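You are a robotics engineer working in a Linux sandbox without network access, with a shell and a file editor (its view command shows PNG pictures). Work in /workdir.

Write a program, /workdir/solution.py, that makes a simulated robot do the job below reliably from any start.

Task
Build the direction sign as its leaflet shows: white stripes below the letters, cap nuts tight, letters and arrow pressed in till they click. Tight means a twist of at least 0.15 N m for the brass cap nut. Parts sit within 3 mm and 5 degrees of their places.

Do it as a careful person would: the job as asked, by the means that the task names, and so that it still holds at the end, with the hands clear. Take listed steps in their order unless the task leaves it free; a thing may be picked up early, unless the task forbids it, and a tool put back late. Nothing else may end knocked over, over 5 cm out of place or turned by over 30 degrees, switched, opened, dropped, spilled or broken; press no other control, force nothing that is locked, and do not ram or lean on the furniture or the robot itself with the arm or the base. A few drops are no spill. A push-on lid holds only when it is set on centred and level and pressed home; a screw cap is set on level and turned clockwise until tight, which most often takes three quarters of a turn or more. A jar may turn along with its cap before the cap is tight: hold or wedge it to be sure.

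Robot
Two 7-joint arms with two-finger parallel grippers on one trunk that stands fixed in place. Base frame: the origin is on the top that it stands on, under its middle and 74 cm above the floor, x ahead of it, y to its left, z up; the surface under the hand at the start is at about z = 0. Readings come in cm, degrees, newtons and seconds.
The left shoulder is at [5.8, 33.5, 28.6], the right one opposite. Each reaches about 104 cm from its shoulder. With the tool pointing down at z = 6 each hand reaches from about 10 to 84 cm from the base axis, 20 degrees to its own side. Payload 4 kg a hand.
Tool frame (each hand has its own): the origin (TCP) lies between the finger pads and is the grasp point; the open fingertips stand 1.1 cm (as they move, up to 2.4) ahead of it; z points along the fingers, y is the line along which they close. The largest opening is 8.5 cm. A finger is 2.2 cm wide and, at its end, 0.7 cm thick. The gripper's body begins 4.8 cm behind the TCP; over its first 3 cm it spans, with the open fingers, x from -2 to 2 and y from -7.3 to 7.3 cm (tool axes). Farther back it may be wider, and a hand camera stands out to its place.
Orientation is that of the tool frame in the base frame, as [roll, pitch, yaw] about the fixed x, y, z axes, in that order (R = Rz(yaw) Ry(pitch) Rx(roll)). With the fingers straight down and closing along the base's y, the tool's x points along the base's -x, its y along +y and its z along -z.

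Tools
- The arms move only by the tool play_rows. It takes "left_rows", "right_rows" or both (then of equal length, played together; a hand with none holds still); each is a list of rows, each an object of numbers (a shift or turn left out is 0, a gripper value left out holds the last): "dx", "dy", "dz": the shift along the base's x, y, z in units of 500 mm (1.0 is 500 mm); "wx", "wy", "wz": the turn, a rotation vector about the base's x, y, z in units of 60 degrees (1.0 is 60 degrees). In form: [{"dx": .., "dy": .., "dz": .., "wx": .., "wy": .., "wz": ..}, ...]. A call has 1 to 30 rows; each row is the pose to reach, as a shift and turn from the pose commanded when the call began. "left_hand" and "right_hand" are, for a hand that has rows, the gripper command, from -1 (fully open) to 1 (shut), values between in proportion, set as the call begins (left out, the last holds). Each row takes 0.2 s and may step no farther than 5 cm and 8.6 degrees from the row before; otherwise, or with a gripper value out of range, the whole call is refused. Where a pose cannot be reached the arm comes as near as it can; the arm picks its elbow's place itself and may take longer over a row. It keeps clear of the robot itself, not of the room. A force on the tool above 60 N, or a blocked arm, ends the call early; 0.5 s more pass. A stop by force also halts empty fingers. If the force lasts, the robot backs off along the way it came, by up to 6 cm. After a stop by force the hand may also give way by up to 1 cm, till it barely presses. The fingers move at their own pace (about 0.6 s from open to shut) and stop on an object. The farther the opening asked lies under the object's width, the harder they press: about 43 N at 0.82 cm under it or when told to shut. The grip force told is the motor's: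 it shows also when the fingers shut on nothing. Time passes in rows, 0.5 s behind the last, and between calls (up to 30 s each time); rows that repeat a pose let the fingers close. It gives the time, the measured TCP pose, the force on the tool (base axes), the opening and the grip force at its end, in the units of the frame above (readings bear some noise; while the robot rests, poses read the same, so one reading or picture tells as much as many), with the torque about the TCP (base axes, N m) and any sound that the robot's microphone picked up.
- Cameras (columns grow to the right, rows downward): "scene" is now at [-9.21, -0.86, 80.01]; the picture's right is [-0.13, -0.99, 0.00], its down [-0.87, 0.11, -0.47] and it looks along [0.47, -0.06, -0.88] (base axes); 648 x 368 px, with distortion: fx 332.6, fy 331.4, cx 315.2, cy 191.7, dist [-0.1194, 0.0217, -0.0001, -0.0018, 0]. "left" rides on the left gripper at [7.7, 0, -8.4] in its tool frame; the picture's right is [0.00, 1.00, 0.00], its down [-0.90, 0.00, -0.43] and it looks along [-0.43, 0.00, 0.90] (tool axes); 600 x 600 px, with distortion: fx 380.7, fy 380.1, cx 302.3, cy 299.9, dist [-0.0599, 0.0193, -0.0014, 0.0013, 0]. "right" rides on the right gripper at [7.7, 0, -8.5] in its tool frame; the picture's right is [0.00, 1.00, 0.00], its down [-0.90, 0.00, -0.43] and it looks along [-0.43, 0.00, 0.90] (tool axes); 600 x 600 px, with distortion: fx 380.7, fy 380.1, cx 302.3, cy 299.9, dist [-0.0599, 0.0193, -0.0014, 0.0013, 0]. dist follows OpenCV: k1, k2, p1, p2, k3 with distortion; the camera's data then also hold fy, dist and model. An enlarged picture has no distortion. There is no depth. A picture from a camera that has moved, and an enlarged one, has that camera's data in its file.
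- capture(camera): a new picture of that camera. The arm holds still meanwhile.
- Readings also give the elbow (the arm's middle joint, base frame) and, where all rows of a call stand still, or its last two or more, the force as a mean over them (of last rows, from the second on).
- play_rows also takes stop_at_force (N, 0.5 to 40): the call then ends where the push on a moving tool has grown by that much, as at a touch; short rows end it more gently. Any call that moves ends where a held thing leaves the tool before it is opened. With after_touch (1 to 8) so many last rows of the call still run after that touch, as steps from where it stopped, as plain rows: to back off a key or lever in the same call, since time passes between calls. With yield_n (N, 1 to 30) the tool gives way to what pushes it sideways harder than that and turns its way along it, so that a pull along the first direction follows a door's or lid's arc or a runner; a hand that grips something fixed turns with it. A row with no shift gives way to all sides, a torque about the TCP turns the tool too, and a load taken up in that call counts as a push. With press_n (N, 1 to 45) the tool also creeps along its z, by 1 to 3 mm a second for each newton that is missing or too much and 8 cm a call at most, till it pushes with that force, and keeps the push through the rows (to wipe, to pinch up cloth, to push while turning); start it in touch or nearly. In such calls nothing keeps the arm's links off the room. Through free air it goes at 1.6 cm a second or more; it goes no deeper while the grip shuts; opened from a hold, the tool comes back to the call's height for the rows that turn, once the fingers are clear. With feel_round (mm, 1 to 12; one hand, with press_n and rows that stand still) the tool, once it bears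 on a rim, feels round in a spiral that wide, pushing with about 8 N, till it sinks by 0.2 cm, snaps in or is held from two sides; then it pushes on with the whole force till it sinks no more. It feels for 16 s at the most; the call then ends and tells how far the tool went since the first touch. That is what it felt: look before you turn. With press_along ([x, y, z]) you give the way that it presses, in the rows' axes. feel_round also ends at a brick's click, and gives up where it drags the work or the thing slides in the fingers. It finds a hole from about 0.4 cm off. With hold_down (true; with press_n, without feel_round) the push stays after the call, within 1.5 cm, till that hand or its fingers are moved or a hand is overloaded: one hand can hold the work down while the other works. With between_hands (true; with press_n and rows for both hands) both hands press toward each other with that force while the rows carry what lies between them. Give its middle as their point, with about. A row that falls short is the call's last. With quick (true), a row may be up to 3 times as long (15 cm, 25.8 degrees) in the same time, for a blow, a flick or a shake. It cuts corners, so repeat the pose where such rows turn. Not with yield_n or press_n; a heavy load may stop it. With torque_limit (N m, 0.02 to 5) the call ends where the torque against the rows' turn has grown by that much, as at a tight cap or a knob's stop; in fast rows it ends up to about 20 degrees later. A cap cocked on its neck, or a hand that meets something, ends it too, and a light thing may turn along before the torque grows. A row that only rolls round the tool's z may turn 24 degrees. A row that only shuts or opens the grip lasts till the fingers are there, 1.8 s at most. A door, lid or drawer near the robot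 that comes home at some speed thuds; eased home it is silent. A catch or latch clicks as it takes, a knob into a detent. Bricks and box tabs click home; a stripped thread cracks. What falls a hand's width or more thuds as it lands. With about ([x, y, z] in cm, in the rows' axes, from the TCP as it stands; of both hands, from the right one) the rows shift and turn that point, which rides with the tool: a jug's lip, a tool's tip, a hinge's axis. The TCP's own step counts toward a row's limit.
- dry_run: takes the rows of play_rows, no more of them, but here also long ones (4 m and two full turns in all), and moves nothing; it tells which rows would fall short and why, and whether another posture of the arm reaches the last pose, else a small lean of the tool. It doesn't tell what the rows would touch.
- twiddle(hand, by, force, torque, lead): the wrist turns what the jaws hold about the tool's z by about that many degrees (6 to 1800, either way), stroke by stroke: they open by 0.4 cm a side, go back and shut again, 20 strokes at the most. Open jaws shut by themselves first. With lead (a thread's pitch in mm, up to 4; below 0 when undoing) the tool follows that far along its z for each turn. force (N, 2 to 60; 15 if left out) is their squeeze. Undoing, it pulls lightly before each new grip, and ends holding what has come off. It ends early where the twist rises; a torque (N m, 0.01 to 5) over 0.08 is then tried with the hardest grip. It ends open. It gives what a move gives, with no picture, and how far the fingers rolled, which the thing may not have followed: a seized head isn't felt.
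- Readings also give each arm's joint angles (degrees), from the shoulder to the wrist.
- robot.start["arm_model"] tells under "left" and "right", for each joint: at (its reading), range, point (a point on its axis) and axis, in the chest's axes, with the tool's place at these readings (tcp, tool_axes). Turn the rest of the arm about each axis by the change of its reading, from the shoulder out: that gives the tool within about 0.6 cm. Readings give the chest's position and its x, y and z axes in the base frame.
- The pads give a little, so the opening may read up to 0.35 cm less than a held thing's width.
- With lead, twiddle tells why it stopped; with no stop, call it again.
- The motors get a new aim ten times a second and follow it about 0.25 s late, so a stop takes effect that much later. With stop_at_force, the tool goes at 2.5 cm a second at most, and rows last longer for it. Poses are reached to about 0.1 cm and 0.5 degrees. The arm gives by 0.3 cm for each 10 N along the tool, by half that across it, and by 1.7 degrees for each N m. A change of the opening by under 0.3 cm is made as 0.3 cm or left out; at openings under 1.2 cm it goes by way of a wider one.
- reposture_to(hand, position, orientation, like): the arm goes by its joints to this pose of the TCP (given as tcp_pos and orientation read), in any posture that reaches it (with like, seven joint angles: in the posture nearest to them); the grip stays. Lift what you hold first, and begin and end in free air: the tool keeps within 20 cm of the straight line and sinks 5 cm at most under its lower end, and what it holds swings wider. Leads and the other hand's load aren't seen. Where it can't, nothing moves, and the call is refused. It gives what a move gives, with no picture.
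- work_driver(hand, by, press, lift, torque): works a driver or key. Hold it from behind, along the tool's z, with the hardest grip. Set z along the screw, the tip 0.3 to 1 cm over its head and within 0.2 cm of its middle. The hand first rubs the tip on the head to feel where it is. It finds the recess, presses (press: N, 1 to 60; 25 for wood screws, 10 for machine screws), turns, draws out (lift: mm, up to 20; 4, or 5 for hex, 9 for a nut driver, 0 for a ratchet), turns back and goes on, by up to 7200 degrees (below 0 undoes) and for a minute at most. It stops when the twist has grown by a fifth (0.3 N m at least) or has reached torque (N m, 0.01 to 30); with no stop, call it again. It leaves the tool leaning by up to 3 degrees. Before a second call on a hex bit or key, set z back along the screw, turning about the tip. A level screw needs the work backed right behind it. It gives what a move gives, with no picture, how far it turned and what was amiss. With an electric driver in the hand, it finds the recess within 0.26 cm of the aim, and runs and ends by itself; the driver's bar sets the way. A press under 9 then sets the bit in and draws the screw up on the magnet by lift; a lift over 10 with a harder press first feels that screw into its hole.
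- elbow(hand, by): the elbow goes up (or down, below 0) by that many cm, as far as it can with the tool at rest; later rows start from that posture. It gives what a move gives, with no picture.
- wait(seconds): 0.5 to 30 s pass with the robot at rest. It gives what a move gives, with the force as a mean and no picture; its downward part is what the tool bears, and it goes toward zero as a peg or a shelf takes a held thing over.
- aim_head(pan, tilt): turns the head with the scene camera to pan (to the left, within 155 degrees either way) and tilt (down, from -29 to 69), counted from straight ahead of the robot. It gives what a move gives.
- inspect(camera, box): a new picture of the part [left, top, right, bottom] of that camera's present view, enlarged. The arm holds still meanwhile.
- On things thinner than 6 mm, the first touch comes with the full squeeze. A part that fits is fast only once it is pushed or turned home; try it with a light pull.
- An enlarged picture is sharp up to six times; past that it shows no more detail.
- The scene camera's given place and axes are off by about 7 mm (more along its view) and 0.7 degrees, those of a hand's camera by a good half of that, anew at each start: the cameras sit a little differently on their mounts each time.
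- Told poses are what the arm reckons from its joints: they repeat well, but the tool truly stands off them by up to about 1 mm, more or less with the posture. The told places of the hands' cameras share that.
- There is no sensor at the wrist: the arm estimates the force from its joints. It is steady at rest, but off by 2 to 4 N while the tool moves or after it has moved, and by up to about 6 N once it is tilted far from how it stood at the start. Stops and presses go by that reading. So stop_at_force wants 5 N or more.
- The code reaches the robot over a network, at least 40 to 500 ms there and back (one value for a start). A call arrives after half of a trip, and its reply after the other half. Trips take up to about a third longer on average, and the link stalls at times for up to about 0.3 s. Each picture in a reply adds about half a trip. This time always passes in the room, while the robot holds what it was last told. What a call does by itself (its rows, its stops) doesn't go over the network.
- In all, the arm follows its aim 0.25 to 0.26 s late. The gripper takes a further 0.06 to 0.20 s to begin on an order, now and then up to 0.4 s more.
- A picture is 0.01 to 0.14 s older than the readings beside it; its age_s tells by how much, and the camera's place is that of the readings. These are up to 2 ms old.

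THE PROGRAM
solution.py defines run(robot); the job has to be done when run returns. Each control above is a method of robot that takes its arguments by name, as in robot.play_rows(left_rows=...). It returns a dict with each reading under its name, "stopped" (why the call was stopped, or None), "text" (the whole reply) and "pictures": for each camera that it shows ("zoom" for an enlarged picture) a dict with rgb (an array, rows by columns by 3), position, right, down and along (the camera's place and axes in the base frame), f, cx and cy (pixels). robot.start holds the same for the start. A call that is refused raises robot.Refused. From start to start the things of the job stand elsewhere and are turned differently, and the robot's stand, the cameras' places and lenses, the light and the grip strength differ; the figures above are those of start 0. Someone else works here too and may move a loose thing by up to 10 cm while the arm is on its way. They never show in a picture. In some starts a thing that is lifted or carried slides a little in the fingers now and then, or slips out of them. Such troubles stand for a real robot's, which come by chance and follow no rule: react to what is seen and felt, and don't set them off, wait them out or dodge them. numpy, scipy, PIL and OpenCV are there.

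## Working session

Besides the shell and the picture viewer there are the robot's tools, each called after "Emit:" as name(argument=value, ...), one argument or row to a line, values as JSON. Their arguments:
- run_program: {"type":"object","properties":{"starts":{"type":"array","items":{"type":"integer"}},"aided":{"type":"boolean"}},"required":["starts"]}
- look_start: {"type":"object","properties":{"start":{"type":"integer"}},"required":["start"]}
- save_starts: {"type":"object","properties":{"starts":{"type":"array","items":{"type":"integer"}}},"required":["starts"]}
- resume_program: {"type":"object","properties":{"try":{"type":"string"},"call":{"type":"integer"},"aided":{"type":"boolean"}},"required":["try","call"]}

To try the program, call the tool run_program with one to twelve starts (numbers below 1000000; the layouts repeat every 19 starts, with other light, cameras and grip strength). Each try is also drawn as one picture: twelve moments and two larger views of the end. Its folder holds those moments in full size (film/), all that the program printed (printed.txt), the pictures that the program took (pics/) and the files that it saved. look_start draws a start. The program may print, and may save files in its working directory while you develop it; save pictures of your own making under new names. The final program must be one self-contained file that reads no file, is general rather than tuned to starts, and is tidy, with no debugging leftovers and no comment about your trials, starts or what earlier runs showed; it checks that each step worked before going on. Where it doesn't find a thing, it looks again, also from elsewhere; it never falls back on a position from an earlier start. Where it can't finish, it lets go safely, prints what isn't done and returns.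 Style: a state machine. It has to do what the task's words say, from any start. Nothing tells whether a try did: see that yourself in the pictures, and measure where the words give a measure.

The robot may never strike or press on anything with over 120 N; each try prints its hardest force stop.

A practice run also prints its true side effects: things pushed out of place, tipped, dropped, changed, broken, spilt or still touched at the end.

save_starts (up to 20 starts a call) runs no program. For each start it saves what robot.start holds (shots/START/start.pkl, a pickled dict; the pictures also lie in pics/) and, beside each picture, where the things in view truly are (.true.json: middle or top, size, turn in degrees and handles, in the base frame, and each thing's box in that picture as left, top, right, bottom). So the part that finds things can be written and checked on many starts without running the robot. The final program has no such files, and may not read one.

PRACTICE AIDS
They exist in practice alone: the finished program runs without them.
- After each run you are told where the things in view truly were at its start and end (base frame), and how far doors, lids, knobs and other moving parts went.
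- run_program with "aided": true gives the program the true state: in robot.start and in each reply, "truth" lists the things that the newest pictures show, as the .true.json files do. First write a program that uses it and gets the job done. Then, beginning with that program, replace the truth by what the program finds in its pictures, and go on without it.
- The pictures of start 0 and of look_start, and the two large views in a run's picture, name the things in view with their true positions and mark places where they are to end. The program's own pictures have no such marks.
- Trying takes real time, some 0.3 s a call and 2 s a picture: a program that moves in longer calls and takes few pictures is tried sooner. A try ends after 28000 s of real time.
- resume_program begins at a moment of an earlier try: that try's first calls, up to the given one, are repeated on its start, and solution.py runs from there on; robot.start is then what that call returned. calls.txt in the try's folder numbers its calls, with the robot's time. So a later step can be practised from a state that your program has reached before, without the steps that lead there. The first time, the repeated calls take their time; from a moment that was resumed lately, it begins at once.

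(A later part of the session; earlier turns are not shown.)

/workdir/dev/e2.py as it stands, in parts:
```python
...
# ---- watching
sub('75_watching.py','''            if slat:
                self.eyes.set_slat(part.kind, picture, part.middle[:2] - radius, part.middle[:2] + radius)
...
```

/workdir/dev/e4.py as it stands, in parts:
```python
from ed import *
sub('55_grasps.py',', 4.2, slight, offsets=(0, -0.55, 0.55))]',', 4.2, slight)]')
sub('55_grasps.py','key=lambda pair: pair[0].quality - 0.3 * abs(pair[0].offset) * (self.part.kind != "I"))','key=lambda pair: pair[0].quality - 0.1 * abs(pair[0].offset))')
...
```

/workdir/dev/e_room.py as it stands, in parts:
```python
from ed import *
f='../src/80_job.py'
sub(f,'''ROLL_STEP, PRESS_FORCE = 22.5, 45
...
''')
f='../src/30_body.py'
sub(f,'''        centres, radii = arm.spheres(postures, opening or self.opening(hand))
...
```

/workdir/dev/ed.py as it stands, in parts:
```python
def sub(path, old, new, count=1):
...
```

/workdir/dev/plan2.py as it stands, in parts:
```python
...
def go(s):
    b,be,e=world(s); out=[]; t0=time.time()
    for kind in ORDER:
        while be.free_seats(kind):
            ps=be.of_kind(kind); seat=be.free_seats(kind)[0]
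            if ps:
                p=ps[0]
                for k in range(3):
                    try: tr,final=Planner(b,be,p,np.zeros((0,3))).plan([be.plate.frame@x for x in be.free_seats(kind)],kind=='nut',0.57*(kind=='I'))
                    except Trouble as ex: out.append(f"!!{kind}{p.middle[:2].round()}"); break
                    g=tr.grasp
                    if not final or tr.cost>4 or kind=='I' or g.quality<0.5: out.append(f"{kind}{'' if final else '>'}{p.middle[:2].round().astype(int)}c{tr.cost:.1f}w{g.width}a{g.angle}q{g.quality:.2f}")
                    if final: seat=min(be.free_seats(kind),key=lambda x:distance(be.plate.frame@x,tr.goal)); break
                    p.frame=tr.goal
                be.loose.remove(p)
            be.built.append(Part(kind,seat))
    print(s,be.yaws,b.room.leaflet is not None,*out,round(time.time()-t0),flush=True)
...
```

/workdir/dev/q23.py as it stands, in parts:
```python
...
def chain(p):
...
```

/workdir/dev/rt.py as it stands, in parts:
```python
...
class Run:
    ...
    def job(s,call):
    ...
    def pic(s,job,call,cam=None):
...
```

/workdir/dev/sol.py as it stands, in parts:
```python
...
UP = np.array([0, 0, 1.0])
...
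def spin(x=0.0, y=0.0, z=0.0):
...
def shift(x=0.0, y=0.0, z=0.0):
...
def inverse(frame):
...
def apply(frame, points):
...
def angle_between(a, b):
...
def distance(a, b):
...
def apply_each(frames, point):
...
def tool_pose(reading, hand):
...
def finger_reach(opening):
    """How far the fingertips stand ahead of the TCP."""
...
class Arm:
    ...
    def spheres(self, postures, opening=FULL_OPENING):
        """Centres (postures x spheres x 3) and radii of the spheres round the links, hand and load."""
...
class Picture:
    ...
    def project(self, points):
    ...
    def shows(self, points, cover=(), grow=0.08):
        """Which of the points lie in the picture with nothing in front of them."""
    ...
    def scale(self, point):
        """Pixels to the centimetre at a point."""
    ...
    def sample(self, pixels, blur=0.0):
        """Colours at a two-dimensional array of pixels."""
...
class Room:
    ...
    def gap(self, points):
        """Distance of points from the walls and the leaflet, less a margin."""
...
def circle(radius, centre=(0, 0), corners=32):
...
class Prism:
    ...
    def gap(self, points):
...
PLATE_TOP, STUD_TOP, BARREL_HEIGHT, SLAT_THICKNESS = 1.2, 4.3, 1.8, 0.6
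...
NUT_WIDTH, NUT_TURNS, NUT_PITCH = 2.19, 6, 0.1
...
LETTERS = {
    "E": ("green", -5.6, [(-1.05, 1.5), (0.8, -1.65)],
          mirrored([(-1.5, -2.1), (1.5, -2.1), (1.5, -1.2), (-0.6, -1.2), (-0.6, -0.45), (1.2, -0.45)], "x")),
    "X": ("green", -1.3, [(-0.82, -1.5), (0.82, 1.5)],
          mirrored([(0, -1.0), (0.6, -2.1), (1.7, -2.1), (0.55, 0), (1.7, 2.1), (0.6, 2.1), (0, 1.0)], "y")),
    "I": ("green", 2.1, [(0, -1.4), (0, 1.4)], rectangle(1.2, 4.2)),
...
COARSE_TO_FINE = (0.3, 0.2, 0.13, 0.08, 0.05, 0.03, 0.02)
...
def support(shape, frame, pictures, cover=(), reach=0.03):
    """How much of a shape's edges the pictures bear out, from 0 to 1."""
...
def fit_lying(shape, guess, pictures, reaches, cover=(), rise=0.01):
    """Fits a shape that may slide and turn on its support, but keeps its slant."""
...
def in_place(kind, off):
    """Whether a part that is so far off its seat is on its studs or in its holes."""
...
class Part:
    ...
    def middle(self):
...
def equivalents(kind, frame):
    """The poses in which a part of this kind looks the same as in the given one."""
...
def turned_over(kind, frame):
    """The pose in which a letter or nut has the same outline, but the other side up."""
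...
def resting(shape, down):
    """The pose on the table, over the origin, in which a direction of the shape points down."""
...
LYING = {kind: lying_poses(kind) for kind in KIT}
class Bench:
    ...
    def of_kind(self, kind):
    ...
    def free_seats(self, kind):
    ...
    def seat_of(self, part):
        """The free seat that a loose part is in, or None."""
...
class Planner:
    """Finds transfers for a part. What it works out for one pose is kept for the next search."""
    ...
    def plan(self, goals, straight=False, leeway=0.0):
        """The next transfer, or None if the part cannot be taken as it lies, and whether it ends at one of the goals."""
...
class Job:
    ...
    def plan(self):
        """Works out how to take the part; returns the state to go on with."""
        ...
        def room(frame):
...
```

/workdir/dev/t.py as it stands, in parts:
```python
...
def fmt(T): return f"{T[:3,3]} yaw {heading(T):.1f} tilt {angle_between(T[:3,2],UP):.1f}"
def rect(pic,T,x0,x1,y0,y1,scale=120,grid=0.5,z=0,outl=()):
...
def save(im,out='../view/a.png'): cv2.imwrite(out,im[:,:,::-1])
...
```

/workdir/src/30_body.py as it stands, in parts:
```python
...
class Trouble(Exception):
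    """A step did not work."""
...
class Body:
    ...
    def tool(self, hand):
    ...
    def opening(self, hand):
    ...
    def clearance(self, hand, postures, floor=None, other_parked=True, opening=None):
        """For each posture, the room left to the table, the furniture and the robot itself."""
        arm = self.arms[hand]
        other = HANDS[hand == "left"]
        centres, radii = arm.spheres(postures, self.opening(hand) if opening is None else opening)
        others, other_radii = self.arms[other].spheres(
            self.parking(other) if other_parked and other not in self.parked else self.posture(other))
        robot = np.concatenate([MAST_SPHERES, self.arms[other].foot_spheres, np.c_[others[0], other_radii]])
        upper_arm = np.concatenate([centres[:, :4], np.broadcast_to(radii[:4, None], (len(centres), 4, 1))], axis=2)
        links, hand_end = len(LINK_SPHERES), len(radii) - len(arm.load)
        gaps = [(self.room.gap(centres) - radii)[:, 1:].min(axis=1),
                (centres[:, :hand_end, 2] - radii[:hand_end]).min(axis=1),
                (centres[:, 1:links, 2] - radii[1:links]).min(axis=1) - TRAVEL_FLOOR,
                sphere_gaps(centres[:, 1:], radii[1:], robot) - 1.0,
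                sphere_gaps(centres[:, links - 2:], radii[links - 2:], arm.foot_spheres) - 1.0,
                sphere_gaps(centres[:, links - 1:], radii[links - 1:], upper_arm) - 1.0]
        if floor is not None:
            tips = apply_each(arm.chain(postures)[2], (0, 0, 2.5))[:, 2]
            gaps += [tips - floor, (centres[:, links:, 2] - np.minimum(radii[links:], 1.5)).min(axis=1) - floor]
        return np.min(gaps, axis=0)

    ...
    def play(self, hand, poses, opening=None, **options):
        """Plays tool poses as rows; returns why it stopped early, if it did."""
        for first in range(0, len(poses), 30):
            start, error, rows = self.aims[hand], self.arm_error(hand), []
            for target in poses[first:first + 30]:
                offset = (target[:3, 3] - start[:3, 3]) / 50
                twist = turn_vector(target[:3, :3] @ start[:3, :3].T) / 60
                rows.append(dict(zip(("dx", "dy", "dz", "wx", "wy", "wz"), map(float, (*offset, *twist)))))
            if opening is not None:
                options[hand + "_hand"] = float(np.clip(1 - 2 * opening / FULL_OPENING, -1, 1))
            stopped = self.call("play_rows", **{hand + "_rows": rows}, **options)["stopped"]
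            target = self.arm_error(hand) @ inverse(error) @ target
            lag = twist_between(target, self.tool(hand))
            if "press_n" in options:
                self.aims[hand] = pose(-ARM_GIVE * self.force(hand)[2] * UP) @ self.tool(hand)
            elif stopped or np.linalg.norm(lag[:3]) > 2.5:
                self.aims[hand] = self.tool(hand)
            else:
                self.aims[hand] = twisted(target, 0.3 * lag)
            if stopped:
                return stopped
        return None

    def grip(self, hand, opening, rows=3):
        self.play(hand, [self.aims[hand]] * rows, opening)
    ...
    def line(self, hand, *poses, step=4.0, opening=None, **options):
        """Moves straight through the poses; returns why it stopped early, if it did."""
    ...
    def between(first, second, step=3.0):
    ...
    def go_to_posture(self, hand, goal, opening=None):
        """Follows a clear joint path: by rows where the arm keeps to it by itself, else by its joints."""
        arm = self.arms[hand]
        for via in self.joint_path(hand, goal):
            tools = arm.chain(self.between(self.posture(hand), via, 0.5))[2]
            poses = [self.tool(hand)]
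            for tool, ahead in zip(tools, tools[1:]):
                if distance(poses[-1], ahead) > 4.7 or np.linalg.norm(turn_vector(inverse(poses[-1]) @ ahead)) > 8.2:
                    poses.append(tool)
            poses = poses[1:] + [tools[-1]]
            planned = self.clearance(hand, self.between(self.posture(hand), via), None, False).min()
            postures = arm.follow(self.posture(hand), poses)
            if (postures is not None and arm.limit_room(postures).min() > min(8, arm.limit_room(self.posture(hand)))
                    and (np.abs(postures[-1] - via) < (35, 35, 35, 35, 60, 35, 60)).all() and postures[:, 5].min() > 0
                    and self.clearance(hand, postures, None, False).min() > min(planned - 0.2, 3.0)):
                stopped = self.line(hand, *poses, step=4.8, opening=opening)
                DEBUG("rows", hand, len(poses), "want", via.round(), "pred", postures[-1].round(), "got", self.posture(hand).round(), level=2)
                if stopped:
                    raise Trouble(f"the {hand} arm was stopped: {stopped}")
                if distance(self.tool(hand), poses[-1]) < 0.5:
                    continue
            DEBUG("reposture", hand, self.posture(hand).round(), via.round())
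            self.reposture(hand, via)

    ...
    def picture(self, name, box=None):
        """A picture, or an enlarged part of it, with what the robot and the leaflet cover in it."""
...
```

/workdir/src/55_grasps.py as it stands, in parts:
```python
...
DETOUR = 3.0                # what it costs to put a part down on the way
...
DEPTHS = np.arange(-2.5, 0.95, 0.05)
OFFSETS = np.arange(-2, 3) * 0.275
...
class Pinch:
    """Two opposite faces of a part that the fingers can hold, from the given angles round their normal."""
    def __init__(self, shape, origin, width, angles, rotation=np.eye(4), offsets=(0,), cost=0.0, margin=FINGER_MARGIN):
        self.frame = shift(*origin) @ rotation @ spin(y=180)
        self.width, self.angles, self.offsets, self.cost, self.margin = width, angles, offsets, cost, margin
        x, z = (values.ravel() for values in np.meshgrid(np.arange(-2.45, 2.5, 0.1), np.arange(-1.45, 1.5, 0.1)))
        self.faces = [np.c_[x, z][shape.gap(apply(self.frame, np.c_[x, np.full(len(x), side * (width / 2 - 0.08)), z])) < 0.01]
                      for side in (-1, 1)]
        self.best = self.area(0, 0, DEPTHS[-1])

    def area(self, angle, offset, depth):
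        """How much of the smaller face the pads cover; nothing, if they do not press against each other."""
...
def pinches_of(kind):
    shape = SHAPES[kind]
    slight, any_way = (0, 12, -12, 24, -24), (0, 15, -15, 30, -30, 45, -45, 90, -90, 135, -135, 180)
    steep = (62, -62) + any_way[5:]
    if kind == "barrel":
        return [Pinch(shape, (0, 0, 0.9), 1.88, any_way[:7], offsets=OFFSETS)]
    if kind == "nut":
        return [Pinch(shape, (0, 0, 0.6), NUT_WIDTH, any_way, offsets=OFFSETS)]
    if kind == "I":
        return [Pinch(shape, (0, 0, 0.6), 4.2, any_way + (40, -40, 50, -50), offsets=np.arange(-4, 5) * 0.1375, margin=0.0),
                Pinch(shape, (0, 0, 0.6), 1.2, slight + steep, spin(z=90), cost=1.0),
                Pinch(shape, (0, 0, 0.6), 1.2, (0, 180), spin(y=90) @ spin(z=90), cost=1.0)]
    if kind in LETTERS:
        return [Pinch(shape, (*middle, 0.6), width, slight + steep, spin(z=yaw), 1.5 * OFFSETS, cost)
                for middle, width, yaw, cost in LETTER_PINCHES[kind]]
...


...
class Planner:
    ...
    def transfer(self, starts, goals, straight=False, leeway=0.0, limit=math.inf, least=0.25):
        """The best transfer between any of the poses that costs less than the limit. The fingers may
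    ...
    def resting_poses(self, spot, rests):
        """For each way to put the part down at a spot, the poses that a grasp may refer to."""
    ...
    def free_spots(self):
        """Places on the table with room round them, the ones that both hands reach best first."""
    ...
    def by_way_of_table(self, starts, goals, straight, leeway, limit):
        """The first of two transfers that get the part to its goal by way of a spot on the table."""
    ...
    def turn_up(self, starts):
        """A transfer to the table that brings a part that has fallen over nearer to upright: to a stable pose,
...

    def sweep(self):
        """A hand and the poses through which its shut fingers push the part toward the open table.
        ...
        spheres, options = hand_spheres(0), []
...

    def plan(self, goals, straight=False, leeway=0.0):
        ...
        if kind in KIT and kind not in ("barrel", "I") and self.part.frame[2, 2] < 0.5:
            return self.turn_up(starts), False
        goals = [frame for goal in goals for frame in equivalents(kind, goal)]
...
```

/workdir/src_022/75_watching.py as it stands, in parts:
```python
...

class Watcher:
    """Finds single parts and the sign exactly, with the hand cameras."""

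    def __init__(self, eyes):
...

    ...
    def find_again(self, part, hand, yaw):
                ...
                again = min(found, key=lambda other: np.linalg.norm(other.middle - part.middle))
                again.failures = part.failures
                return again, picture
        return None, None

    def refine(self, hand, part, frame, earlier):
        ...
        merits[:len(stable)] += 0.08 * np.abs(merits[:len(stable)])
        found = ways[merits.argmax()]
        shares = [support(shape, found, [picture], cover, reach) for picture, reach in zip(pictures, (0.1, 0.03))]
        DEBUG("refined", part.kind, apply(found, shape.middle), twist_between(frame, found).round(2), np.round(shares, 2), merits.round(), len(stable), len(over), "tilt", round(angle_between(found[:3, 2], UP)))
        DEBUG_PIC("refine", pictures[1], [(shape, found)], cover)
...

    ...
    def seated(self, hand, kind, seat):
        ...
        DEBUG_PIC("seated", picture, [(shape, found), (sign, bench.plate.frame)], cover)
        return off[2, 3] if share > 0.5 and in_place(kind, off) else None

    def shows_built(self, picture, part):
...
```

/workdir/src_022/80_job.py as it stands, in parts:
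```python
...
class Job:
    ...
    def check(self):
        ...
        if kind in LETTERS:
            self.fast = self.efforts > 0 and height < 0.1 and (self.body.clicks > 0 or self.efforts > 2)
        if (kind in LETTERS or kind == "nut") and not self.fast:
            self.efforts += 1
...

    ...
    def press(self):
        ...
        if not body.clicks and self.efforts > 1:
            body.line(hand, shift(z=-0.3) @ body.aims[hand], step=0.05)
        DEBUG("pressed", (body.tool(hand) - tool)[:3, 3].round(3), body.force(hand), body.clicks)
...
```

```bash
cd /workdir/dev && python3 - <<'E'
from ed import *
sub('55_grasps.py','self.best = self.area(0, 0, DEPTHS[-1])','self.best = max(self.area(0, offset, DEPTHS[-1]) for offset in offsets)')
s=open('plan2.py').read().replace('''                    g=tr.grasp''','''                    if tr is None: out.append(f"!sweep{kind}{p.middle[:2].round()}"); break
                    g=tr.grasp''');open('plan2.py','w').write(s)
E
cd .. && ./mk.sh && cd dev && cat t.py && ./L 022_start9 755 775; cat q38.py q34.py; sed -n 1,80p ../src/00_debug.py
```

```text
2749 solution.py
from sol import *
from mont import mont
import pickle,time,json
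np.set_printoptions(precision=3,suppress=True,linewidth=170)
def draw(pic,items,cover=()):
    im=pic.rgb.copy()
    for sh,T in items:
        e=Edges(pic,sh,T,0.03,cover); s=e.match(T)[2]
        for (u,v),w in zip(e.pixels,s): cv2.circle(im,(int(u*16),int(v*16)),24,(0,200,0) if w>.5 else (255,0,0),-1,cv2.LINE_AA,4)
    return im
def cams(start,cal=True):
    C={n:Camera(n,start) for n in ('scene','left','right')}
    if cal:
        C['right'].correction=twisted(np.eye(4),np.array([-0.087,-0.009,0.735,-0.636,-0.145,-0.537])); C['left'].correction=twisted(np.eye(4),np.array([0.036,0.083,0.194,-0.177,0.09,0.239]))
    return C
def fmt(T): return f"{T[:3,3]} yaw {heading(T):.1f} tilt {angle_between(T[:3,2],UP):.1f}"
def rect(pic,T,x0,x1,y0,y1,scale=120,grid=0.5,z=0,outl=()):
    "picture resampled on plane z of frame T; x right, y up"
    xs=np.arange(x0,x1,1/scale); ys=np.arange(y1,y0,-1/scale)
    P=np.stack([*np.meshgrid(xs,ys),np.full((len(ys),len(xs)),z)],-1)
    im=pic.sample(pic.project(apply(T,P))).clip(0,255).astype(np.uint8).copy()
    ov=im.copy()
    for g in np.arange(math.ceil(x0/grid)*grid,x1,grid):
        u=int(round((g-x0)*scale)); cv2.line(ov,(u,0),(u,len(ys)),(255,0,255) if abs(g-round(g))<1e-6 else (0,200,255),1)
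        if abs(g-round(g))<1e-6: cv2.putText(im,f"{g:g}",(u+2,12),0,.45,(255,0,0),1);cv2.putText(ov,f"{g:g}",(u+2,12),0,.45,(255,0,0),1)
    for g in np.arange(math.ceil(y0/grid)*grid,y1,grid):
        v=int(round((y1-g)*scale)); cv2.line(ov,(0,v),(len(xs),v),(255,0,255) if abs(g-round(g))<1e-6 else (0,200,255),1)
        if abs(g-round(g))<1e-6: cv2.putText(im,f"{g:g}",(2,v-2),0,.45,(255,0,0),1);cv2.putText(ov,f"{g:g}",(2,v-2),0,.45,(255,0,0),1)
    im=cv2.addWeighted(im,.7,ov,.3,0)
    for o in outl:
        cv2.polylines(im,[np.round(np.c_[(o[:,0]-x0)*scale,(y1-o[:,1])*scale]*16).astype(np.int32)],True,(255,0,0),1,cv2.LINE_AA,4)
    return im
def save(im,out='../view/a.png'): cv2.imwrite(out,im[:,:,::-1])
class FakeRobot:
    Refused=Exception
    def __init__(s,start): s.start=start
def lines(pic,items,k=1):
    im=cv2.resize(pic.rgb,None,fx=k,fy=k,interpolation=cv2.INTER_CUBIC) if k!=1 else pic.rgb.copy()
    for sh,T in items:
        l,_=sh.edges_seen_from(apply(inverse(T),pic.eye))
        for u,v in (pic.project(apply(T,l))+.5)*k-.5:
            if abs(u)<1e4 and abs(v)<1e4: cv2.circle(im,(int(u*16),int(v*16)),12,(255,0,0),-1,cv2.LINE_AA,4)
    return im
def footprint(picture,room):
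    g=np.stack([*np.meshgrid(*[np.arange(l,h,1.5) for l,h in zip(*room.table)])],-1).reshape(-1,2); g=np.c_[g,np.ones(len(g))]
    g=g[picture.inside(picture.project(g))]
    return (g[:,:2].min(0)-1.5,g[:,:2].max(0)+1.5) if len(g)>10 else None
[757 1413s] seen right
[757 1413s] reposture right [ -9. 45. -34. 61. 19. 92. 159.] [ 0. -25. 0. 75. 0. 108. 130.]
[761 1425s] seen left
[761 1425s] reposture left [-56. -8. 8. 132. -6. 69. -23.] [ 0. -25. 0. 75. 0. 108. -23.]
[765 1433s] seen right
[767 1442s] > play_rows ['stops so far: 1', 'stopped in row 16 (right hand): the arm was blocked; the commanded pose is now the measured one']
[767 1442s] TROUBLE the right arm was stopped: stopped in row 16 (right hand): the arm was blocked; the commanded pose is now the measured one [23.9 32.9 58.2] 0.0
[767 1442s] == recover left cpu 161
[767 1442s] == choose left cpu 161
[768 1444s] > play_rows ['stops so far: 2', 'stopped in row 3 (right hand): the arm was blocked; the commanded pose is now the measured one']
[768 1444s] TROUBLE the right hand fell short of its pose: stopped in row 3 (right hand): the arm was blocked; the commanded pose is now the measured one [23.9 32.9 58.2]
[768 1444s] == recover left cpu 161
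[768 1444s] == choose left cpu 161
[769 1445s] > play_rows ['stops so far: 3, the hardest at 63 N', 'stopped in row 3 (right hand): the force on the tool passed its limit at 63 N (the readings are from aft
[769 1445s] TROUBLE the right hand fell short of its pose: stopped in row 3 (right hand): the force on the tool passed its limit at 63 N (the readings are from after the 
[769 1445s] == recover left cpu 162
[769 1445s] == choose left cpu 162
[771 1450s] large plate 0.82
[771 1450s] large fit plate [ 34.2 -13.6 0. ] -91 0.3 0.53
[772 1450s] leaflet 0.85
from rt import *
import sys
ims=[];ls=[]
for a in sys.argv[1:]:
    if 'start' in a: r=Run(a); continue
    ims.append(cv2.imread(r.files[max(k for k in r.files if k<=int(a))])[:,:,::-1]); ls.append(a)
mont(ims,'../view/a.png',cols=int(os.environ.get('C',min(3,len(ims)))),size=int(os.environ.get('S',500)),labels=ls)
from rt import *
import sys
# q34 run call... : the last picture before each call with the bench drawn in; truth near the part
r=Run(sys.argv[1]); ims=[]; ls=[]
for a in sys.argv[2:]:
    c=max(k for k in r.files if k<=int(a)); job=r.job(min([s for s in r.states if s>=c] or [c])); p=r.pic(job,c)
    ims.append(lines(p,[(q.shape,q.frame) for q in job.bench.loose])); ls.append(str(c))
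    if job.part:
        print(c,job.state,job.part.kind,fmt(job.part.frame),'mid',job.part.middle.round(2),round(job.part.worth,2))
        for k in range(c,0,-1):
            if 'truth' in r.replies[k][2]:
                for t in r.replies[k][2]['truth']:
                    if 'centre' in t and np.linalg.norm(np.array(t['centre'])-job.part.middle)<9: print('    ',t['name'],t['centre'],t.get('yaw'),t.get('tilt'))
                break
mont(ims,'../view/a.png',cols=int(os.environ.get('C',min(3,len(ims)))),size=int(os.environ.get('S',500)),labels=ls)

import pickle, time, os
np.set_printoptions(precision=3, suppress=True, linewidth=200, legacy="1.25")
DEBUG_LEVEL = 1
DEBUG_STATE = {"calls": 0, "clock": 0.0, "file": None, "t0": time.time(), "truth": None}
def DEBUG(*a, level=1):
    f = DEBUG_STATE["file"]
    if f is None:
        if level <= DEBUG_LEVEL: print(*a)
    else:
        print(f"{'  ' * (level - 1)}[{DEBUG_STATE['calls']} {DEBUG_STATE['clock']:.0f}s]", *a, file=f, flush=True)
def DEBUG_PIC(name, picture, items=(), cover=()):
    if DEBUG_STATE["file"] is None: return
    im = picture.rgb.copy()
    for sh, T in items:
        e = Edges(picture, sh, T, 0.03, cover); s = e.match(T)[2]
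        for (u, v), w in zip(e.pixels, s): cv2.circle(im, (int(u * 16), int(v * 16)), 20, (0, 200, 0) if w > .5 else (255, 0, 0), -1, cv2.LINE_AA, 4)
    cv2.imwrite(f"d{DEBUG_STATE['calls']:04d}_{name}.jpg", im[:, :, ::-1])
class DebugRobot:
    def __init__(self, robot):
        self.real, self.start, self.Refused = robot, robot.start, robot.Refused
        DEBUG_STATE["file"] = open("log.txt", "w"); DEBUG_STATE["truth"] = robot.start.get("truth")
    def __getattr__(self, name):
        f = getattr(self.real, name)
        def g(**k):
            DEBUG_STATE["calls"] += 1
            r = f(**k)
            with open("replies.pkl", "ab") as out:
                pickle.dump((DEBUG_STATE["calls"], name, k, {a: ({n: {x: y for x, y in p.items() if x != "rgb"} for n, p in b.items()} if a == "pictures" else b) for a, b in r.items()}), out)
            DEBUG_STATE["clock"] = r.get("clock", DEBUG_STATE["clock"]); DEBUG_STATE["truth"] = r.get("truth", DEBUG_STATE["truth"])
            if name not in ("capture", "inspect") and any(not l.startswith(("left_", "right_", "chest", "head", "clock", "truth", "left joints", "right joints", "stops so far")) for l in r["text"].split("\n") if l): DEBUG("   >", name, [l.replace("the force on the tool changed by as much as was asked; the commanded pose now lies on the row's line, as far along as the tool got", "touch") for l in r["text"].split("\n") if not l.startswith(("left_", "right_", "chest", "head", "clock", "truth", "left joints", "right joints"))])
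            return r
        return g
DEBUG_RESUME = None      # (run folder, call)
DEBUG_STOP = None        # function(job, state) -> True to end the run
class DebugEnd(BaseException): pass
def debug_ids():
    ids = {("shape", k): v for k, v in SHAPES.items()}
    ids.update({("pinch", k, i): p for k, ps in PINCHES.items() for i, p in enumerate(ps)})
    return ids
def debug_dump(obj, path):
    back = {id(v): k for k, v in debug_ids().items()}
    class P(pickle.Pickler):
        def persistent_id(self, o): return ("robot",) if isinstance(o, DebugRobot) else back.get(id(o))
        def reducer_override(self, o):
            if isinstance(o, Picture): o.smoothed = {}
            return NotImplemented
    import gzip
    with gzip.open(path, "wb", 1) as f: P(f).dump(obj)
def debug_load(path, robot=None):
    ids = debug_ids(); ids[("robot",)] = robot
    class U(pickle.Unpickler):
        def persistent_load(self, k): return ids[tuple(k)]
        def find_class(self, m, n): return globals()[n] if n in globals() and not m.startswith(("numpy", "builtins", "copy", "scipy")) else super().find_class(m, n)
    import gzip
    with gzip.open(path, "rb") as f: return U(f).load()
def DEBUG_STEP(job, state):
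    DEBUG("==", state.__name__, job.part.kind if job.part else "", job.hand, f"cpu {time.process_time():.0f}")
    if DEBUG_STATE["file"] is not None:
        import sys
        sys.modules.setdefault(Job.__module__, type(sys)(Job.__module__)).__dict__.update({k: v for k, v in globals().items() if isinstance(v, type)})
        debug_dump((job, state.__name__, DEBUG_STATE["calls"]), f"s{DEBUG_STATE['calls']:04d}.pkz")
    if DEBUG_STOP and DEBUG_STOP(job, state): raise DebugEnd()
def DEBUG_RUN(robot, job):
    import traceback
    try:
        if DEBUG_RESUME:
            job, name, DEBUG_STATE["calls"] = debug_load(f"/workdir/runs/{DEBUG_RESUME[0]}/s{DEBUG_RESUME[1]:04d}.pkz", robot)
            job.body.tools = {h: tool_pose(job.body.reading, h) for h in HANDS}
            if not hasattr(job.body, "aims"): job.body.aims = dict(job.body.tools)
            job.run(getattr(job, DEBUG_RESUME[2] if len(DEBUG_RESUME) > 2 else name))
        else:
            job.run(job.set_up)
    except DebugEnd: pass
    except Exception:
        DEBUG(traceback.format_exc()); print("CRASH", traceback.format_exc()[-300:])
    print("end at call", DEBUG_STATE["calls"], "clock", DEBUG_STATE["clock"], "cpu", round(time.process_time()), "MB", __import__("resource").getrusage(0).ru_maxrss // 1024)
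Camera.offsets = np.zeros(7); Picture.levers = np.zeros((7, 4, 4))
```

```bash
cd /workdir/dev && cat > q40.py <<'E'
from rt import *
r=Run('022_start9'); job=r.job(767); b=job.body
for c in (766,767,768,769):
    n,k,rep=r.replies[c]; print(c,n,rep['right_tcp_pos'],rep['right_orientation'],rep['right_force'],rep['right_ft_torque'],rep['right_gripper_width'],np.round(rep['right_joint angles']))
rep=r.replies[767][2]; T=tool_pose(rep,'right'); L=b.room.leaflet
print(fmt(L)); w=rep['right_gripper_width']
for s in (-1,1): print('tip in leaflet frame',apply(inverse(L)@T,(0,s*(w/2+.35),finger_reach(w))))
c,rad=b.arms['right'].spheres(np.array(rep['right_joint angles']),w)
g=b.room.gap(c[0])-rad
for k in np.argsort(g)[:6]: print(k,apply(inverse(L),c[0,k]),rad[k],g[k])
print([t for t in r.replies[765][2].get('truth',[]) if 'leaf' in t['name']])
E
python3 q40.py
```

```text
766 play_rows [51.43, -49.81, 39.08] [-177.1, 22.1, 108.4] [-2.7, -0.9, -1.6] [0.25, -0.37, 0.12] 5.04 [ -3.  17.   6.  76.  20.  81. 114.]
767 play_rows [67.09, 7.72, 28.51] [-178.1, 19.8, 176.6] [1.1, -2.7, 0.8] [0.38, -0.14, -0.11] 4.83 [ 38.  57. -12.  22.  26.  88. 135.]
768 play_rows [67.09, 7.99, 28.59] [-179.1, 19.1, 177.8] [-1.9, -4.5, 3.7] [0.45, -0.2, -0.02] 4.87 [ 37.  57. -13.  22.  25.  88. 137.]
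769 play_rows [67.06, 8.3, 28.58] [-179.1, 19.0, 178.5] [0.4, -2.5, 1.8] [0.5, -0.27, -0.15] 5.0 [ 37.  58. -13.  21.  25.  88. 138.]
[ 53.8  -14.08   0.  ] yaw 0.0 tilt 0.0
tip in leaflet frame [13.808 18.93  26.601]
tip in leaflet frame [14.198 24.444 26.428]
18 [14.193 22.096 38.979] 1.7 2.687424020703463
25 [11.596 17.786 32.475] 1.6 2.8749270103290265
19 [13.557 22.196 40.767] 1.7 3.3239640169224627
27 [11.165 19.738 33.993] 2.1 3.893244481897933
14 [10.93  22.201 35.048] 2.8 4.338962873164637
23 [11.499 24.539 33.844] 2.1 4.627697266631335
[]
```

```bash
cd /workdir/dev && python3 - <<'E'
from ed import *
# fingertips against the walls and the leaflet
sub('30_body.py','''        centres, radii = arm.spheres(postures, self.opening(hand) if opening is None else opening)
''','''        opening = self.opening(hand) if opening is None else opening
        centres, radii = arm.spheres(postures, opening)
        tools = arm.chain(postures)[2]
''')
sub('30_body.py','''        gaps = [(self.room.gap(centres) - radii)[:, 1:].min(axis=1),
''','''        gaps = [(self.room.gap(centres) - radii)[:, 1:].min(axis=1),
                *(self.room.gap(apply_each(tools, (0, side * (opening / 2 + 0.4), finger_reach(opening)))) - 0.5 for side in (-1, 1)),
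''')
sub('30_body.py','''            tips = apply_each(arm.chain(postures)[2], (0, 0, 2.5))[:, 2]
''','''            tips = apply_each(tools, (0, 0, 2.5))[:, 2]
''')
sub('30_body.py','''            poses = poses[1:] + [tools[-1]]
''','''            start, *poses = poses + [tools[-1]]
''')
sub('30_body.py','''                if stopped:
                    raise Trouble(f"the {hand} arm was stopped: {stopped}")
                if distance''','''                if stopped:
                    passed = np.argmin([distance(tool, self.tool(hand)) for tool in poses])
                    self.line(hand, *([start] + poses)[passed::-1][:2])
                    raise Trouble(f"the {hand} arm was stopped: {stopped}")
                if distance''')
# pins
sub('75_watching.py','''

class Watcher:''','''PIN_CONTRAST = 0.02


def lies_on_face(kind, frame, picture):
    """Whether a picture shows pins on the upper side of a flat letter at a pose; None if it cannot tell."""
    if kind not in LETTERS or kind == "I" or abs(frame[2, 2]) < 0.7:
        return None
    frame = frame if frame[2, 2] < 0 else turned_over(kind, frame)
    disc = np.concatenate([circle(radius, corners=16) for radius in (0.08, 0.16, 0.24, 0.32)])
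    plane, contrasts = np.c_[disc, np.ones(len(disc))], []
    for pin in LETTERS[kind][2]:
        points = apply(frame, np.c_[disc + pin, np.zeros(len(disc))])
        if picture.shows(points).all():
            blur = max(0.5, 0.03 * picture.scale(points[0]))
            light = np.log(picture.sample(picture.project(points)[None], blur)[0].mean(axis=1) + 8)
            contrasts.append(np.std(light - plane @ np.linalg.lstsq(plane, light, rcond=None)[0]))
    return min(contrasts) > PIN_CONTRAST if contrasts else None


class Watcher:''')
sub('75_watching.py','''                again.failures = part.failures
''','''                again.failures = part.failures
                if self.bench.seat_of(again) is not None and lies_on_face(part.kind, again.frame, picture):
                    again.frame = turned_over(part.kind, again.frame)
''')
sub('75_watching.py','''        found = ways[merits.argmax()]
        shares = [support(shape, found, [picture], cover, reach) for picture, reach in zip(pictures, (0.1, 0.03))]
''','''        on_face = lies_on_face(part.kind, ways[merits.argmax()], pictures[1])
        if on_face is not None:
            merits -= [1000 * ((way[2, 2] < 0) != on_face) for way in ways]
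        found = ways[merits.argmax()]
        shares = [support(shape, found, [picture], cover, reach) for picture, reach in zip(pictures, (0.1, 0.03))]
        if shares[1] < 0.6:
            closer, share = fit_lying(shape, found, pictures[1:], COARSE_TO_FINE[1:], cover)
            if share > 0.7 and distance(closer, found) < 0.5:
                found, shares = closer, [share]
''')
sub('75_watching.py','''        return off[2, 3] if share > 0.5 and in_place(kind, off) else None
''','''        return off[2, 3] if share > 0.5 and in_place(kind, off) and not lies_on_face(kind, found, picture) else None
''')
sub('80_job.py','''            self.fast = self.efforts > 0 and height < 0.1 and (self.body.clicks > 0 or self.efforts > 2)
''','''            self.fast = self.efforts > 0 and height < 0.1 and self.body.clicks > 0
''')
sub('80_job.py','shift(z=-0.3) @ body.aims[hand], step=0.05','shift(z=-0.22) @ body.aims[hand], step=0.05')
# aside
sub('55_grasps.py','''        return [Pinch(shape, (0, 0, 0.9), 1.88, any_way[:7], offsets=OFFSETS)]
''','''        return [Pinch(shape, (0, 0, 0.9), 1.88, any_way[:7] + (62, 90), offsets=OFFSETS),
                Pinch(shape, (0, 0, 0.9), BARREL_HEIGHT, (0,), spin(x=90), OFFSETS, cost=1.0)]
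''')
sub('55_grasps.py','''        return [Pinch(shape, (0, 0, 0.6), NUT_WIDTH, any_way, offsets=OFFSETS)]
''','''        return [Pinch(shape, (0, 0, 0.6), NUT_WIDTH, any_way + (62, 118), offsets=OFFSETS)]
''')
sub('55_grasps.py','''    def sweep(self):''','''    def aside(self, starts):
        """A transfer that takes the part, as it lies, to where there is more room."""
        rest = resting(self.part.shape, -starts[0][2, :3])
        for spot in [spot for spot in self.free_spots() if np.linalg.norm(spot - self.part.middle) > 5][:3]:
            best = self.transfer(starts, sum(self.resting_poses(spot, [rest]), []), least=0.15)
            if best:
                return best
        return None

    def sweep(self):''')
between('55_grasps.py','''            return self.turn_up(starts), False''',None,'''            return self.turn_up(starts) or self.aside(starts), False
        goals = [frame for goal in goals for frame in equivalents(kind, goal)]
        direct = self.transfer(starts, goals, straight, leeway)
        if direct is None and self.transfer(starts, starts, least=0.2) is None:
            return None, False
        if direct is None or direct.cost > DETOUR + 3:
            detour = self.by_way_of_table(starts, goals, straight, leeway, direct.cost - DETOUR if direct else math.inf)
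            if detour:
                return detour, False
        return (direct, True) if direct else (self.aside(starts), False)
''')
E
cd .. && ./mk.sh && cd dev && cat q23.py q24.py; grep -c TROUBLE ../runs/022_*/log.txt; for s in 2 3 4 5 6 8 9 12 13 15; do echo == $s; grep -E "TROUBLE" ../runs/022_start$s/log.txt | sed -E 's/ [0-9]+s\]/]/; s/TROUBLE//; s/\[ *-?[0-9.]+ .*//' | awk '{k=$0; sub(/^\[[0-9]+\]/,"",k); if (k!=p) printf "%s;", substr($0,1,70); p=k}'; echo; done
```

```text
2788 solution.py
from rt import *
import sys
sol.DEBUG_LEVEL=0
rng=np.random.default_rng(1)
r=Run('021_start13'); j=r.job(783); b=j.body
def chain(p):
    out=[]; t0=time.time()
    for k in range(5):
        pl=Planner(b,j.bench,p,np.zeros((0,3)))
        try:
            tr,final=pl.plan([j.bench.plate.frame@s for s in seats(p.kind)][:1],p.kind=='nut',0.57*(p.kind=='I'))
            if tr is None:
                h,path=pl.sweep(); out.append(f"sweep {(path[-1]-path[1])[:2,3].round()} lean {angle_between(path[1][:3,2],-UP):.0f}"); p.frame=shift(*(path[-1]-path[1])[:2,3]*0.9)@p.frame
                if p.frame[2,2]<0.5 and k>0: break
                continue
        except Trouble as e: out.append('!!'+str(e)); break
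        out.append(f"{'F' if final else round(angle_between(tr.goal[:3,2],UP))}:w{tr.grasp.width}a{tr.grasp.angle}q{tr.grasp.quality:.2f}")
        if final: break
        p.frame=tr.goal
        if 20<angle_between(p.frame[:3,2],UP)<35: p.frame=shift(*p.middle[:2])@LYING[p.kind][0][0]
    return out,round(time.time()-t0)
if sys.argv[1]=='C0': print(chain(j.bench.of_kind('C')[0]))
else:
  j.bench.loose=[]; built=list(j.bench.built)
  for kind in sys.argv[1:]:
    j.bench.built=[p for p in built if ORDER.index(p.kind)<ORDER.index(kind)]
    for w in LYING[kind][2]:
        p=Part(kind,shift(rng.uniform(16,20),rng.uniform(-22,-18))@spin(z=rng.uniform(0,360))@w); j.bench.loose=[p]
        print(kind,round(angle_between(w[:3,2],UP)),w[2,:2].round(1),*chain(p),flush=True)
from rt import *
import sys
# replays recorded `take` states through the new refine
sol.DEBUG_LEVEL=0
def go(nm):
    r=Run(nm); out=[]
    for l in open(r.dir+'/log.txt'):
        if '] refined' not in l: continue
        c=int(l[1:].split()[0]); kind=l.split()[3]
        if kind not in (*LETTERS,'nut'): continue
        j=r.job(c-1); pic=r.pic(j,c); j.body.view_of=lambda *a:pic
        got=[]; sol.DEBUG=lambda *a,**k: got.append(a)
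        f=j.watcher.refine(j.hand,j.part,j.transfer.start,j.first_view)
        a=got[-1]; m,ns,no=a[5],a[6],a[7]
        rest=max(np.r_[m[:ns],m[ns+no:]]); over=max(m[ns:ns+no],default=-999)
        out.append(f"{kind}:{rest:.0f}/{over:.0f}"+('!!' if over>rest else ''))
    print(nm,*out,flush=True)
for s in sys.argv[1:]: go('021_start'+s)
../runs/022_start12/log.txt:20
../runs/022_start13/log.txt:22
../runs/022_start15/log.txt:5
../runs/022_start2/log.txt:5
../runs/022_start3/log.txt:10
../runs/022_start4/log.txt:31
../runs/022_start5/log.txt:15
../runs/022_start6/log.txt:14
../runs/022_start8/log.txt:14
../runs/022_start9/log.txt:11
== 2
[540]  test drop ;
== 3
[107]  test drop ;[150]  there is no way to take the barrel to its place ;
== 4
[343]  the nut is not where it was ;[586]  test drop ;[621]  no camera gets a view of the place ;[1164]  test drop ;[1259]  the E can be neither taken nor pushed from where it lies ;[1330]  test drop ;[1416]  the W is not in its seat ;[1450]  the pictures do not agree on how the W lies ;[1723]  the fingers touched something ;
== 5
[103]  test drop ;[119]  there is no way to take the barrel to its place ;[212]  the barrel can be neither taken nor pushed from where it lies ;[287]  the barrel does not go in ;[333]  test drop ;[339]  the green can be neither taken nor pushed from where it lies ;
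== 6
[100]  test drop ;[662]  the nut can be neither taken nor pushed from where it lies ;
== 8
[97]  the barrel is not where it was ;[135]  the left hand fell short of its pose: stopped in row 3 (left ha;[195]  the right hand fell short of its pose: stopped in row 3 (right ;[246]  the green is not where it was ;
== 9
[104]  test drop ;[249]  the fingers missed the green ;[624]  test drop ;[717]  the X is not in its seat ;[767]  the right arm was stopped: stopped in row 16 (right hand): the ;[768]  the right hand fell short of its pose: stopped in row 3 (right ;[769]  the right hand fell short of its pose: stopped in row 3 (right ;[1021]  no X was found ;[1135]  test drop ;
== 12
[232]  test drop ;[747]  no camera gets a view of the place ;[860]  the I is not in its seat ;[912]  the I does not go in ;[988]  test drop ;[1102]  the T can be neither taken nor pushed from where it lies ;
== 13
[306]  test drop ;[317]  the nut is not in its seat ;[549]  the pictures do not agree on how the nut lies ;[757]  test drop ;[1027]  no E was found ;[1350]  test drop ;[1641]  the T is not where it was ;[1949]  no T was found ;[1962]  test drop ;[2007]  the C can be neither taken nor pushed from where it lies ;
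== 15
[614]  test drop ;[989]  the left hand fell short of its pose: out of reach ;
```

```bash
cd /workdir/dev && cat > q41.py <<'E'
from rt import *
import sys
sol.DEBUG_LEVEL=0
def chain(j,p):
    out=[]; t0=time.time(); b=j.body
    for k in range(6):
        pl=Planner(b,j.bench,p,np.zeros((0,3)))
        try:
            tr,final=pl.plan([j.bench.plate.frame@s for s in j.bench.free_seats(p.kind)],p.kind=='nut',0.57*(p.kind=='I'))
            if tr is None:
                h,path=pl.sweep(); out.append(f"sweep {(path[-1]-path[1])[:2,3].round()} lean {angle_between(path[1][:3,2],-UP):.0f}"); p.frame=shift(*(path[-1]-path[1])[:2,3]*0.9)@p.frame
                continue
        except Trouble as e: out.append('!!'+str(e)); break
        out.append(f"{'F' if final else round(angle_between(tr.goal[:3,2],UP))}@{tr.goal[:2,3].round()}:w{tr.grasp.width}a{tr.grasp.angle}q{tr.grasp.quality:.2f}")
        if final: break
        p.frame=tr.goal
        if 20<angle_between(p.frame[:3,2],UP)<35: p.frame=shift(*p.middle[:2])@LYING[p.kind][0][0]
    return out,round(time.time()-t0)
for a in sys.argv[1:]:
    if 'start' in a: r=Run(a); nm=a; continue
    j=r.job(int(a)); p=j.part
    if p is None or p not in j.bench.loose:
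        c=max(s for s in r.states if s<j.call); p0=r.job(c).part; p=min(j.bench.of_kind(p0.kind),key=lambda q:distance(q.frame,p0.frame))
    print(nm,a,j.state,p.kind,p.middle.round(1),round(angle_between(p.frame[:3,2],UP)),[(q.kind,q.middle.round(1),round(q.worth,2)) for q in j.bench.loose if q is not p and np.linalg.norm(q.middle-p.middle)<7]); print('   ',*chain(j,p),flush=True)
E
(python3 q41.py 022_start3 150 022_start4 1259 022_start5 119 212 339 > /tmp/p1.txt 2>&1 & python3 q41.py 022_start6 662 022_start12 1102 022_start13 2007 > /tmp/p2.txt 2>&1; wait; cat /tmp/p1.txt /tmp/p2.txt | cut -c1-300)
```

```text
022_start3 150 look barrel [40.6 47.   0.9] 0 []
    ['F@[38. 10.]:w1.88a0q0.89'] 1
022_start4 1259 recover E [21.1 -1.7  0.4] 180 []
    ['90@[18. -3.]:w4.2a135q0.27', '0@[18. -2.]:w4.2a45q1.00', 'F@[37. -1.]:w4.2a0q0.83'] 1
022_start5 119 look barrel [ 19.  -17.2   0.9] 0 [('nut', array([ 13.8, -12.8,   0.6]), 0.78)]
    ['F@[30. -6.]:w1.88a0q0.89'] 1
022_start5 212 recover barrel [31.3  1.9  0.3] 91 []
    ['89@[24.  1.]:w1.8a0q0.57', 'F@[ 40. -30.]:w1.88a-45q0.53'] 9
022_start5 339 choose green [ 37.6 -37.7   0. ] 1 []
    ['!!the green can be neither taken nor pushed from where it lies'] 0
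022_start6 662 choose nut [46.   1.3  1.1] 90 [('C', array([48.8,  1.4,  1.3]), 0.79)]
    ['!!the nut can be neither taken nor pushed from where it lies'] 1
022_start12 1102 look T [17.1 35.9  1.2] 18 []
    ['F@[32.  5.]:w4.2a12q0.32'] 0
022_start13 2007 choose C [65.  25.7  1.3] 15 [('arrow', array([66.1, 26.6,  1.4]), 0.26)]
    ['!!the C can be neither taken nor pushed from where it lies'] 0
```

```bash
cd /workdir/dev && W=220 ./L 022_start9 222 262; python3 q34.py 022_start9 244 252 256
```

```text
[223 408s] == check barrel right cpu 59
[224 408s] seated barrel [ 0.031 -0.022 0.11 0.09 -0.01 -0.005] 0.99 [ 34.155 -13.549 -0.013] -91.61
[224 408s] == choose barrel right cpu 60
[224 408s] plan green [ 37.1 -43. 1.9] right final [ 38.7 -13.7 3. ] 0 cost 0.6 grasp 5.8 0 0 0.9 1.0
[224 408s] == look green right cpu 60
[228 414s] large green 0.84
[228 414s] large fit green [ 37. -43. 1.5] 0 0.0 0.77
[228 414s] large blue 0.78
[228 414s] large fit blue [ 37. -52. 1.5] 0 0.1 0.77
[228 414s] plan green [ 37. -43. 1.8] right final [ 38.7 -13.7 3. ] 0 cost 0.6 grasp 5.8 0 0 0.9 1.0
[228 414s] == take green right cpu 60
[231 417s] refined green [ 37.053 -42.999 1.909] [ 0.03 -0.03 0.07 -0.28 0.14 0. ] [0.8 0.77] [208.] 0 0 tilt 0
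[234 422s] gripped 5.8 40.3 [ 0.1 -1.9 -0.2] [ 0.005 -0.014 -0.011 -0.193 0.314 -0.226]
[235 423s] == aim green right cpu 61
[237 426s] TESTDROP green [ 37.5 -35.8 13.8]
[237 426s] TROUBLE test drop [ 37.4 -35.8 13.8] 8.44
[237 426s] == recover green right cpu 61
[241 430s] large green 0.69
[241 430s] large fit green [ 37.3 -36. -0.1] 3 0.6 0.67
[241 430s] large blue 0.82
[241 430s] large fit blue [ 37.1 -52. 1.6] 0 0.2 0.67
[241 430s] == choose green right cpu 62
[241 430s] plan green [ 37.3 -36. 0.2] right final [ 38.7 -13.7 3. ] 0 cost 2.1 grasp 5.8 0 0 -0.0 0.5
[241 430s] == look green right cpu 62
[243 432s] large green 0.71
[243 432s] large fit green [ 37.3 -36. -0. ] 3 1.4 0.69
[243 432s] large blue 0.82
[243 432s] large fit blue [ 37.1 -52. 1.6] 0 0.2 0.67
[243 432s] plan green [ 37.3 -36. 0.3] right final [ 38.7 -13.7 3. ] 0 cost 2.1 grasp 5.8 0 0 0.05 0.5
[243 432s] == take green right cpu 63
[246 436s] refined green [ 37.322 -36.023 0.371] [ 0. -0.05 0.08 -0.23 0.01 0.04] [0.79 0.82] [223.] 0 0 tilt 2
[249 440s] gripped 0.0 30.8 [-2.5 8.4 16.9] [ 0.275 -0.396 -0.743 0.626 0.238 0.006]
[249 440s] TROUBLE the fingers missed the green [ 37.6 -35.5 3. ] 0.0
[249 440s] == recover green right cpu 63
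[250 442s] == choose green right cpu 63
[253 446s] large plate 0.93
[253 446s] large fit plate [ 34.1 -14.1 0. ] -92 0.1 0.46
[254 446s] leaflet 0.88
[254 446s] large green 0.86
[254 446s] large fit green [ 36.8 -37.2 1.5] 0 0.4 0.54
[254 446s] large blue 0.7
[254 446s] large fit blue [ 38.6 -53.5 -0.9] 2 3.0 0.51
243 take green [ 37.316 -35.985  -0.012] yaw 2.8 tilt 1.4 mid [ 37.32 -35.98   0.29] 1.0
     green sign slat [37.5, -36.0, 0.3] 3.0 0
246 recover green [ 37.322 -36.032   0.071] yaw 2.8 tilt 1.6 mid [ 37.32 -36.02   0.37] 1.0
     green sign slat [37.5, -36.0, 0.3] 3.0 0
256 look green [ 37.322 -36.032   0.071] yaw 2.8 tilt 1.6 mid [ 37.32 -36.02   0.37] 1.0
     green sign slat [37.7, -37.9, 0.3] 0.0 0
```

View /workdir/view/a.png

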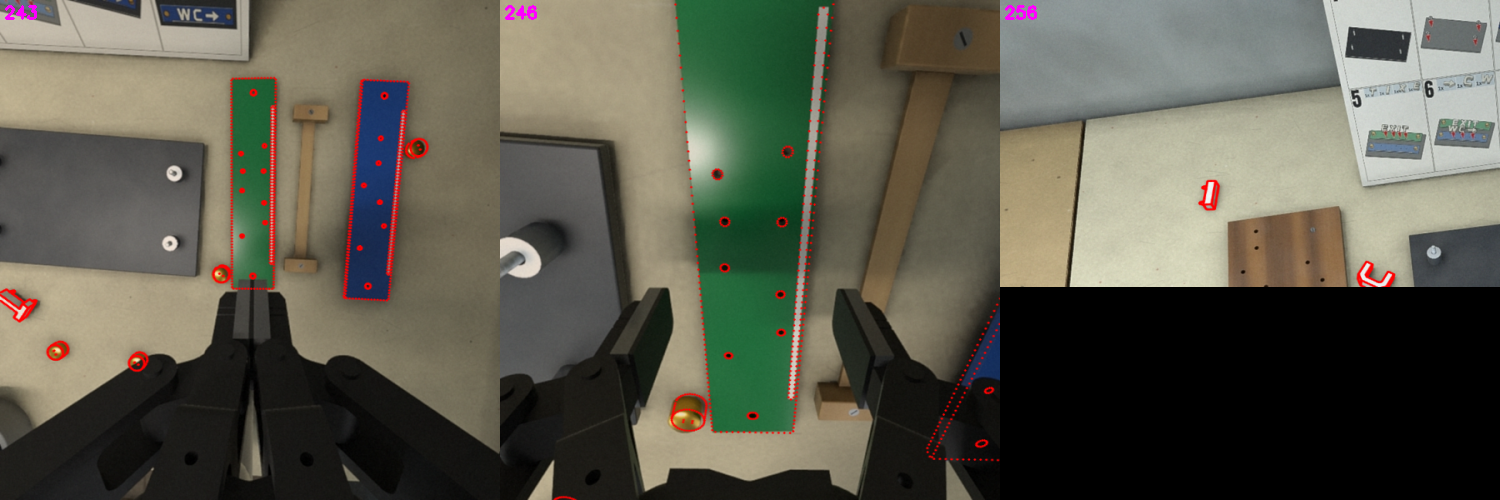

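```bash
cd /workdir/dev && cat > q42.py <<'E'
from rt import *
r=Run('022_start9'); j=r.job(246); 
F=[p for p in j.bench.fixtures if p.kind=='rest']; T=shift(*(F[0].frame[:2,3]+F[1].frame[:2,3])/2); print(T[:2,3])
ims=[]
for c in (243,246):
    p=r.pic(j,c)
    for z in (1.6,0.4):
        ims.append(rect(p,T,-13,13,-4,4,scale=50,grid=1,z=z))
save(np.concatenate(ims))
E
python3 q42.py
```

```text
[ 37.081 -42.98 ]
```

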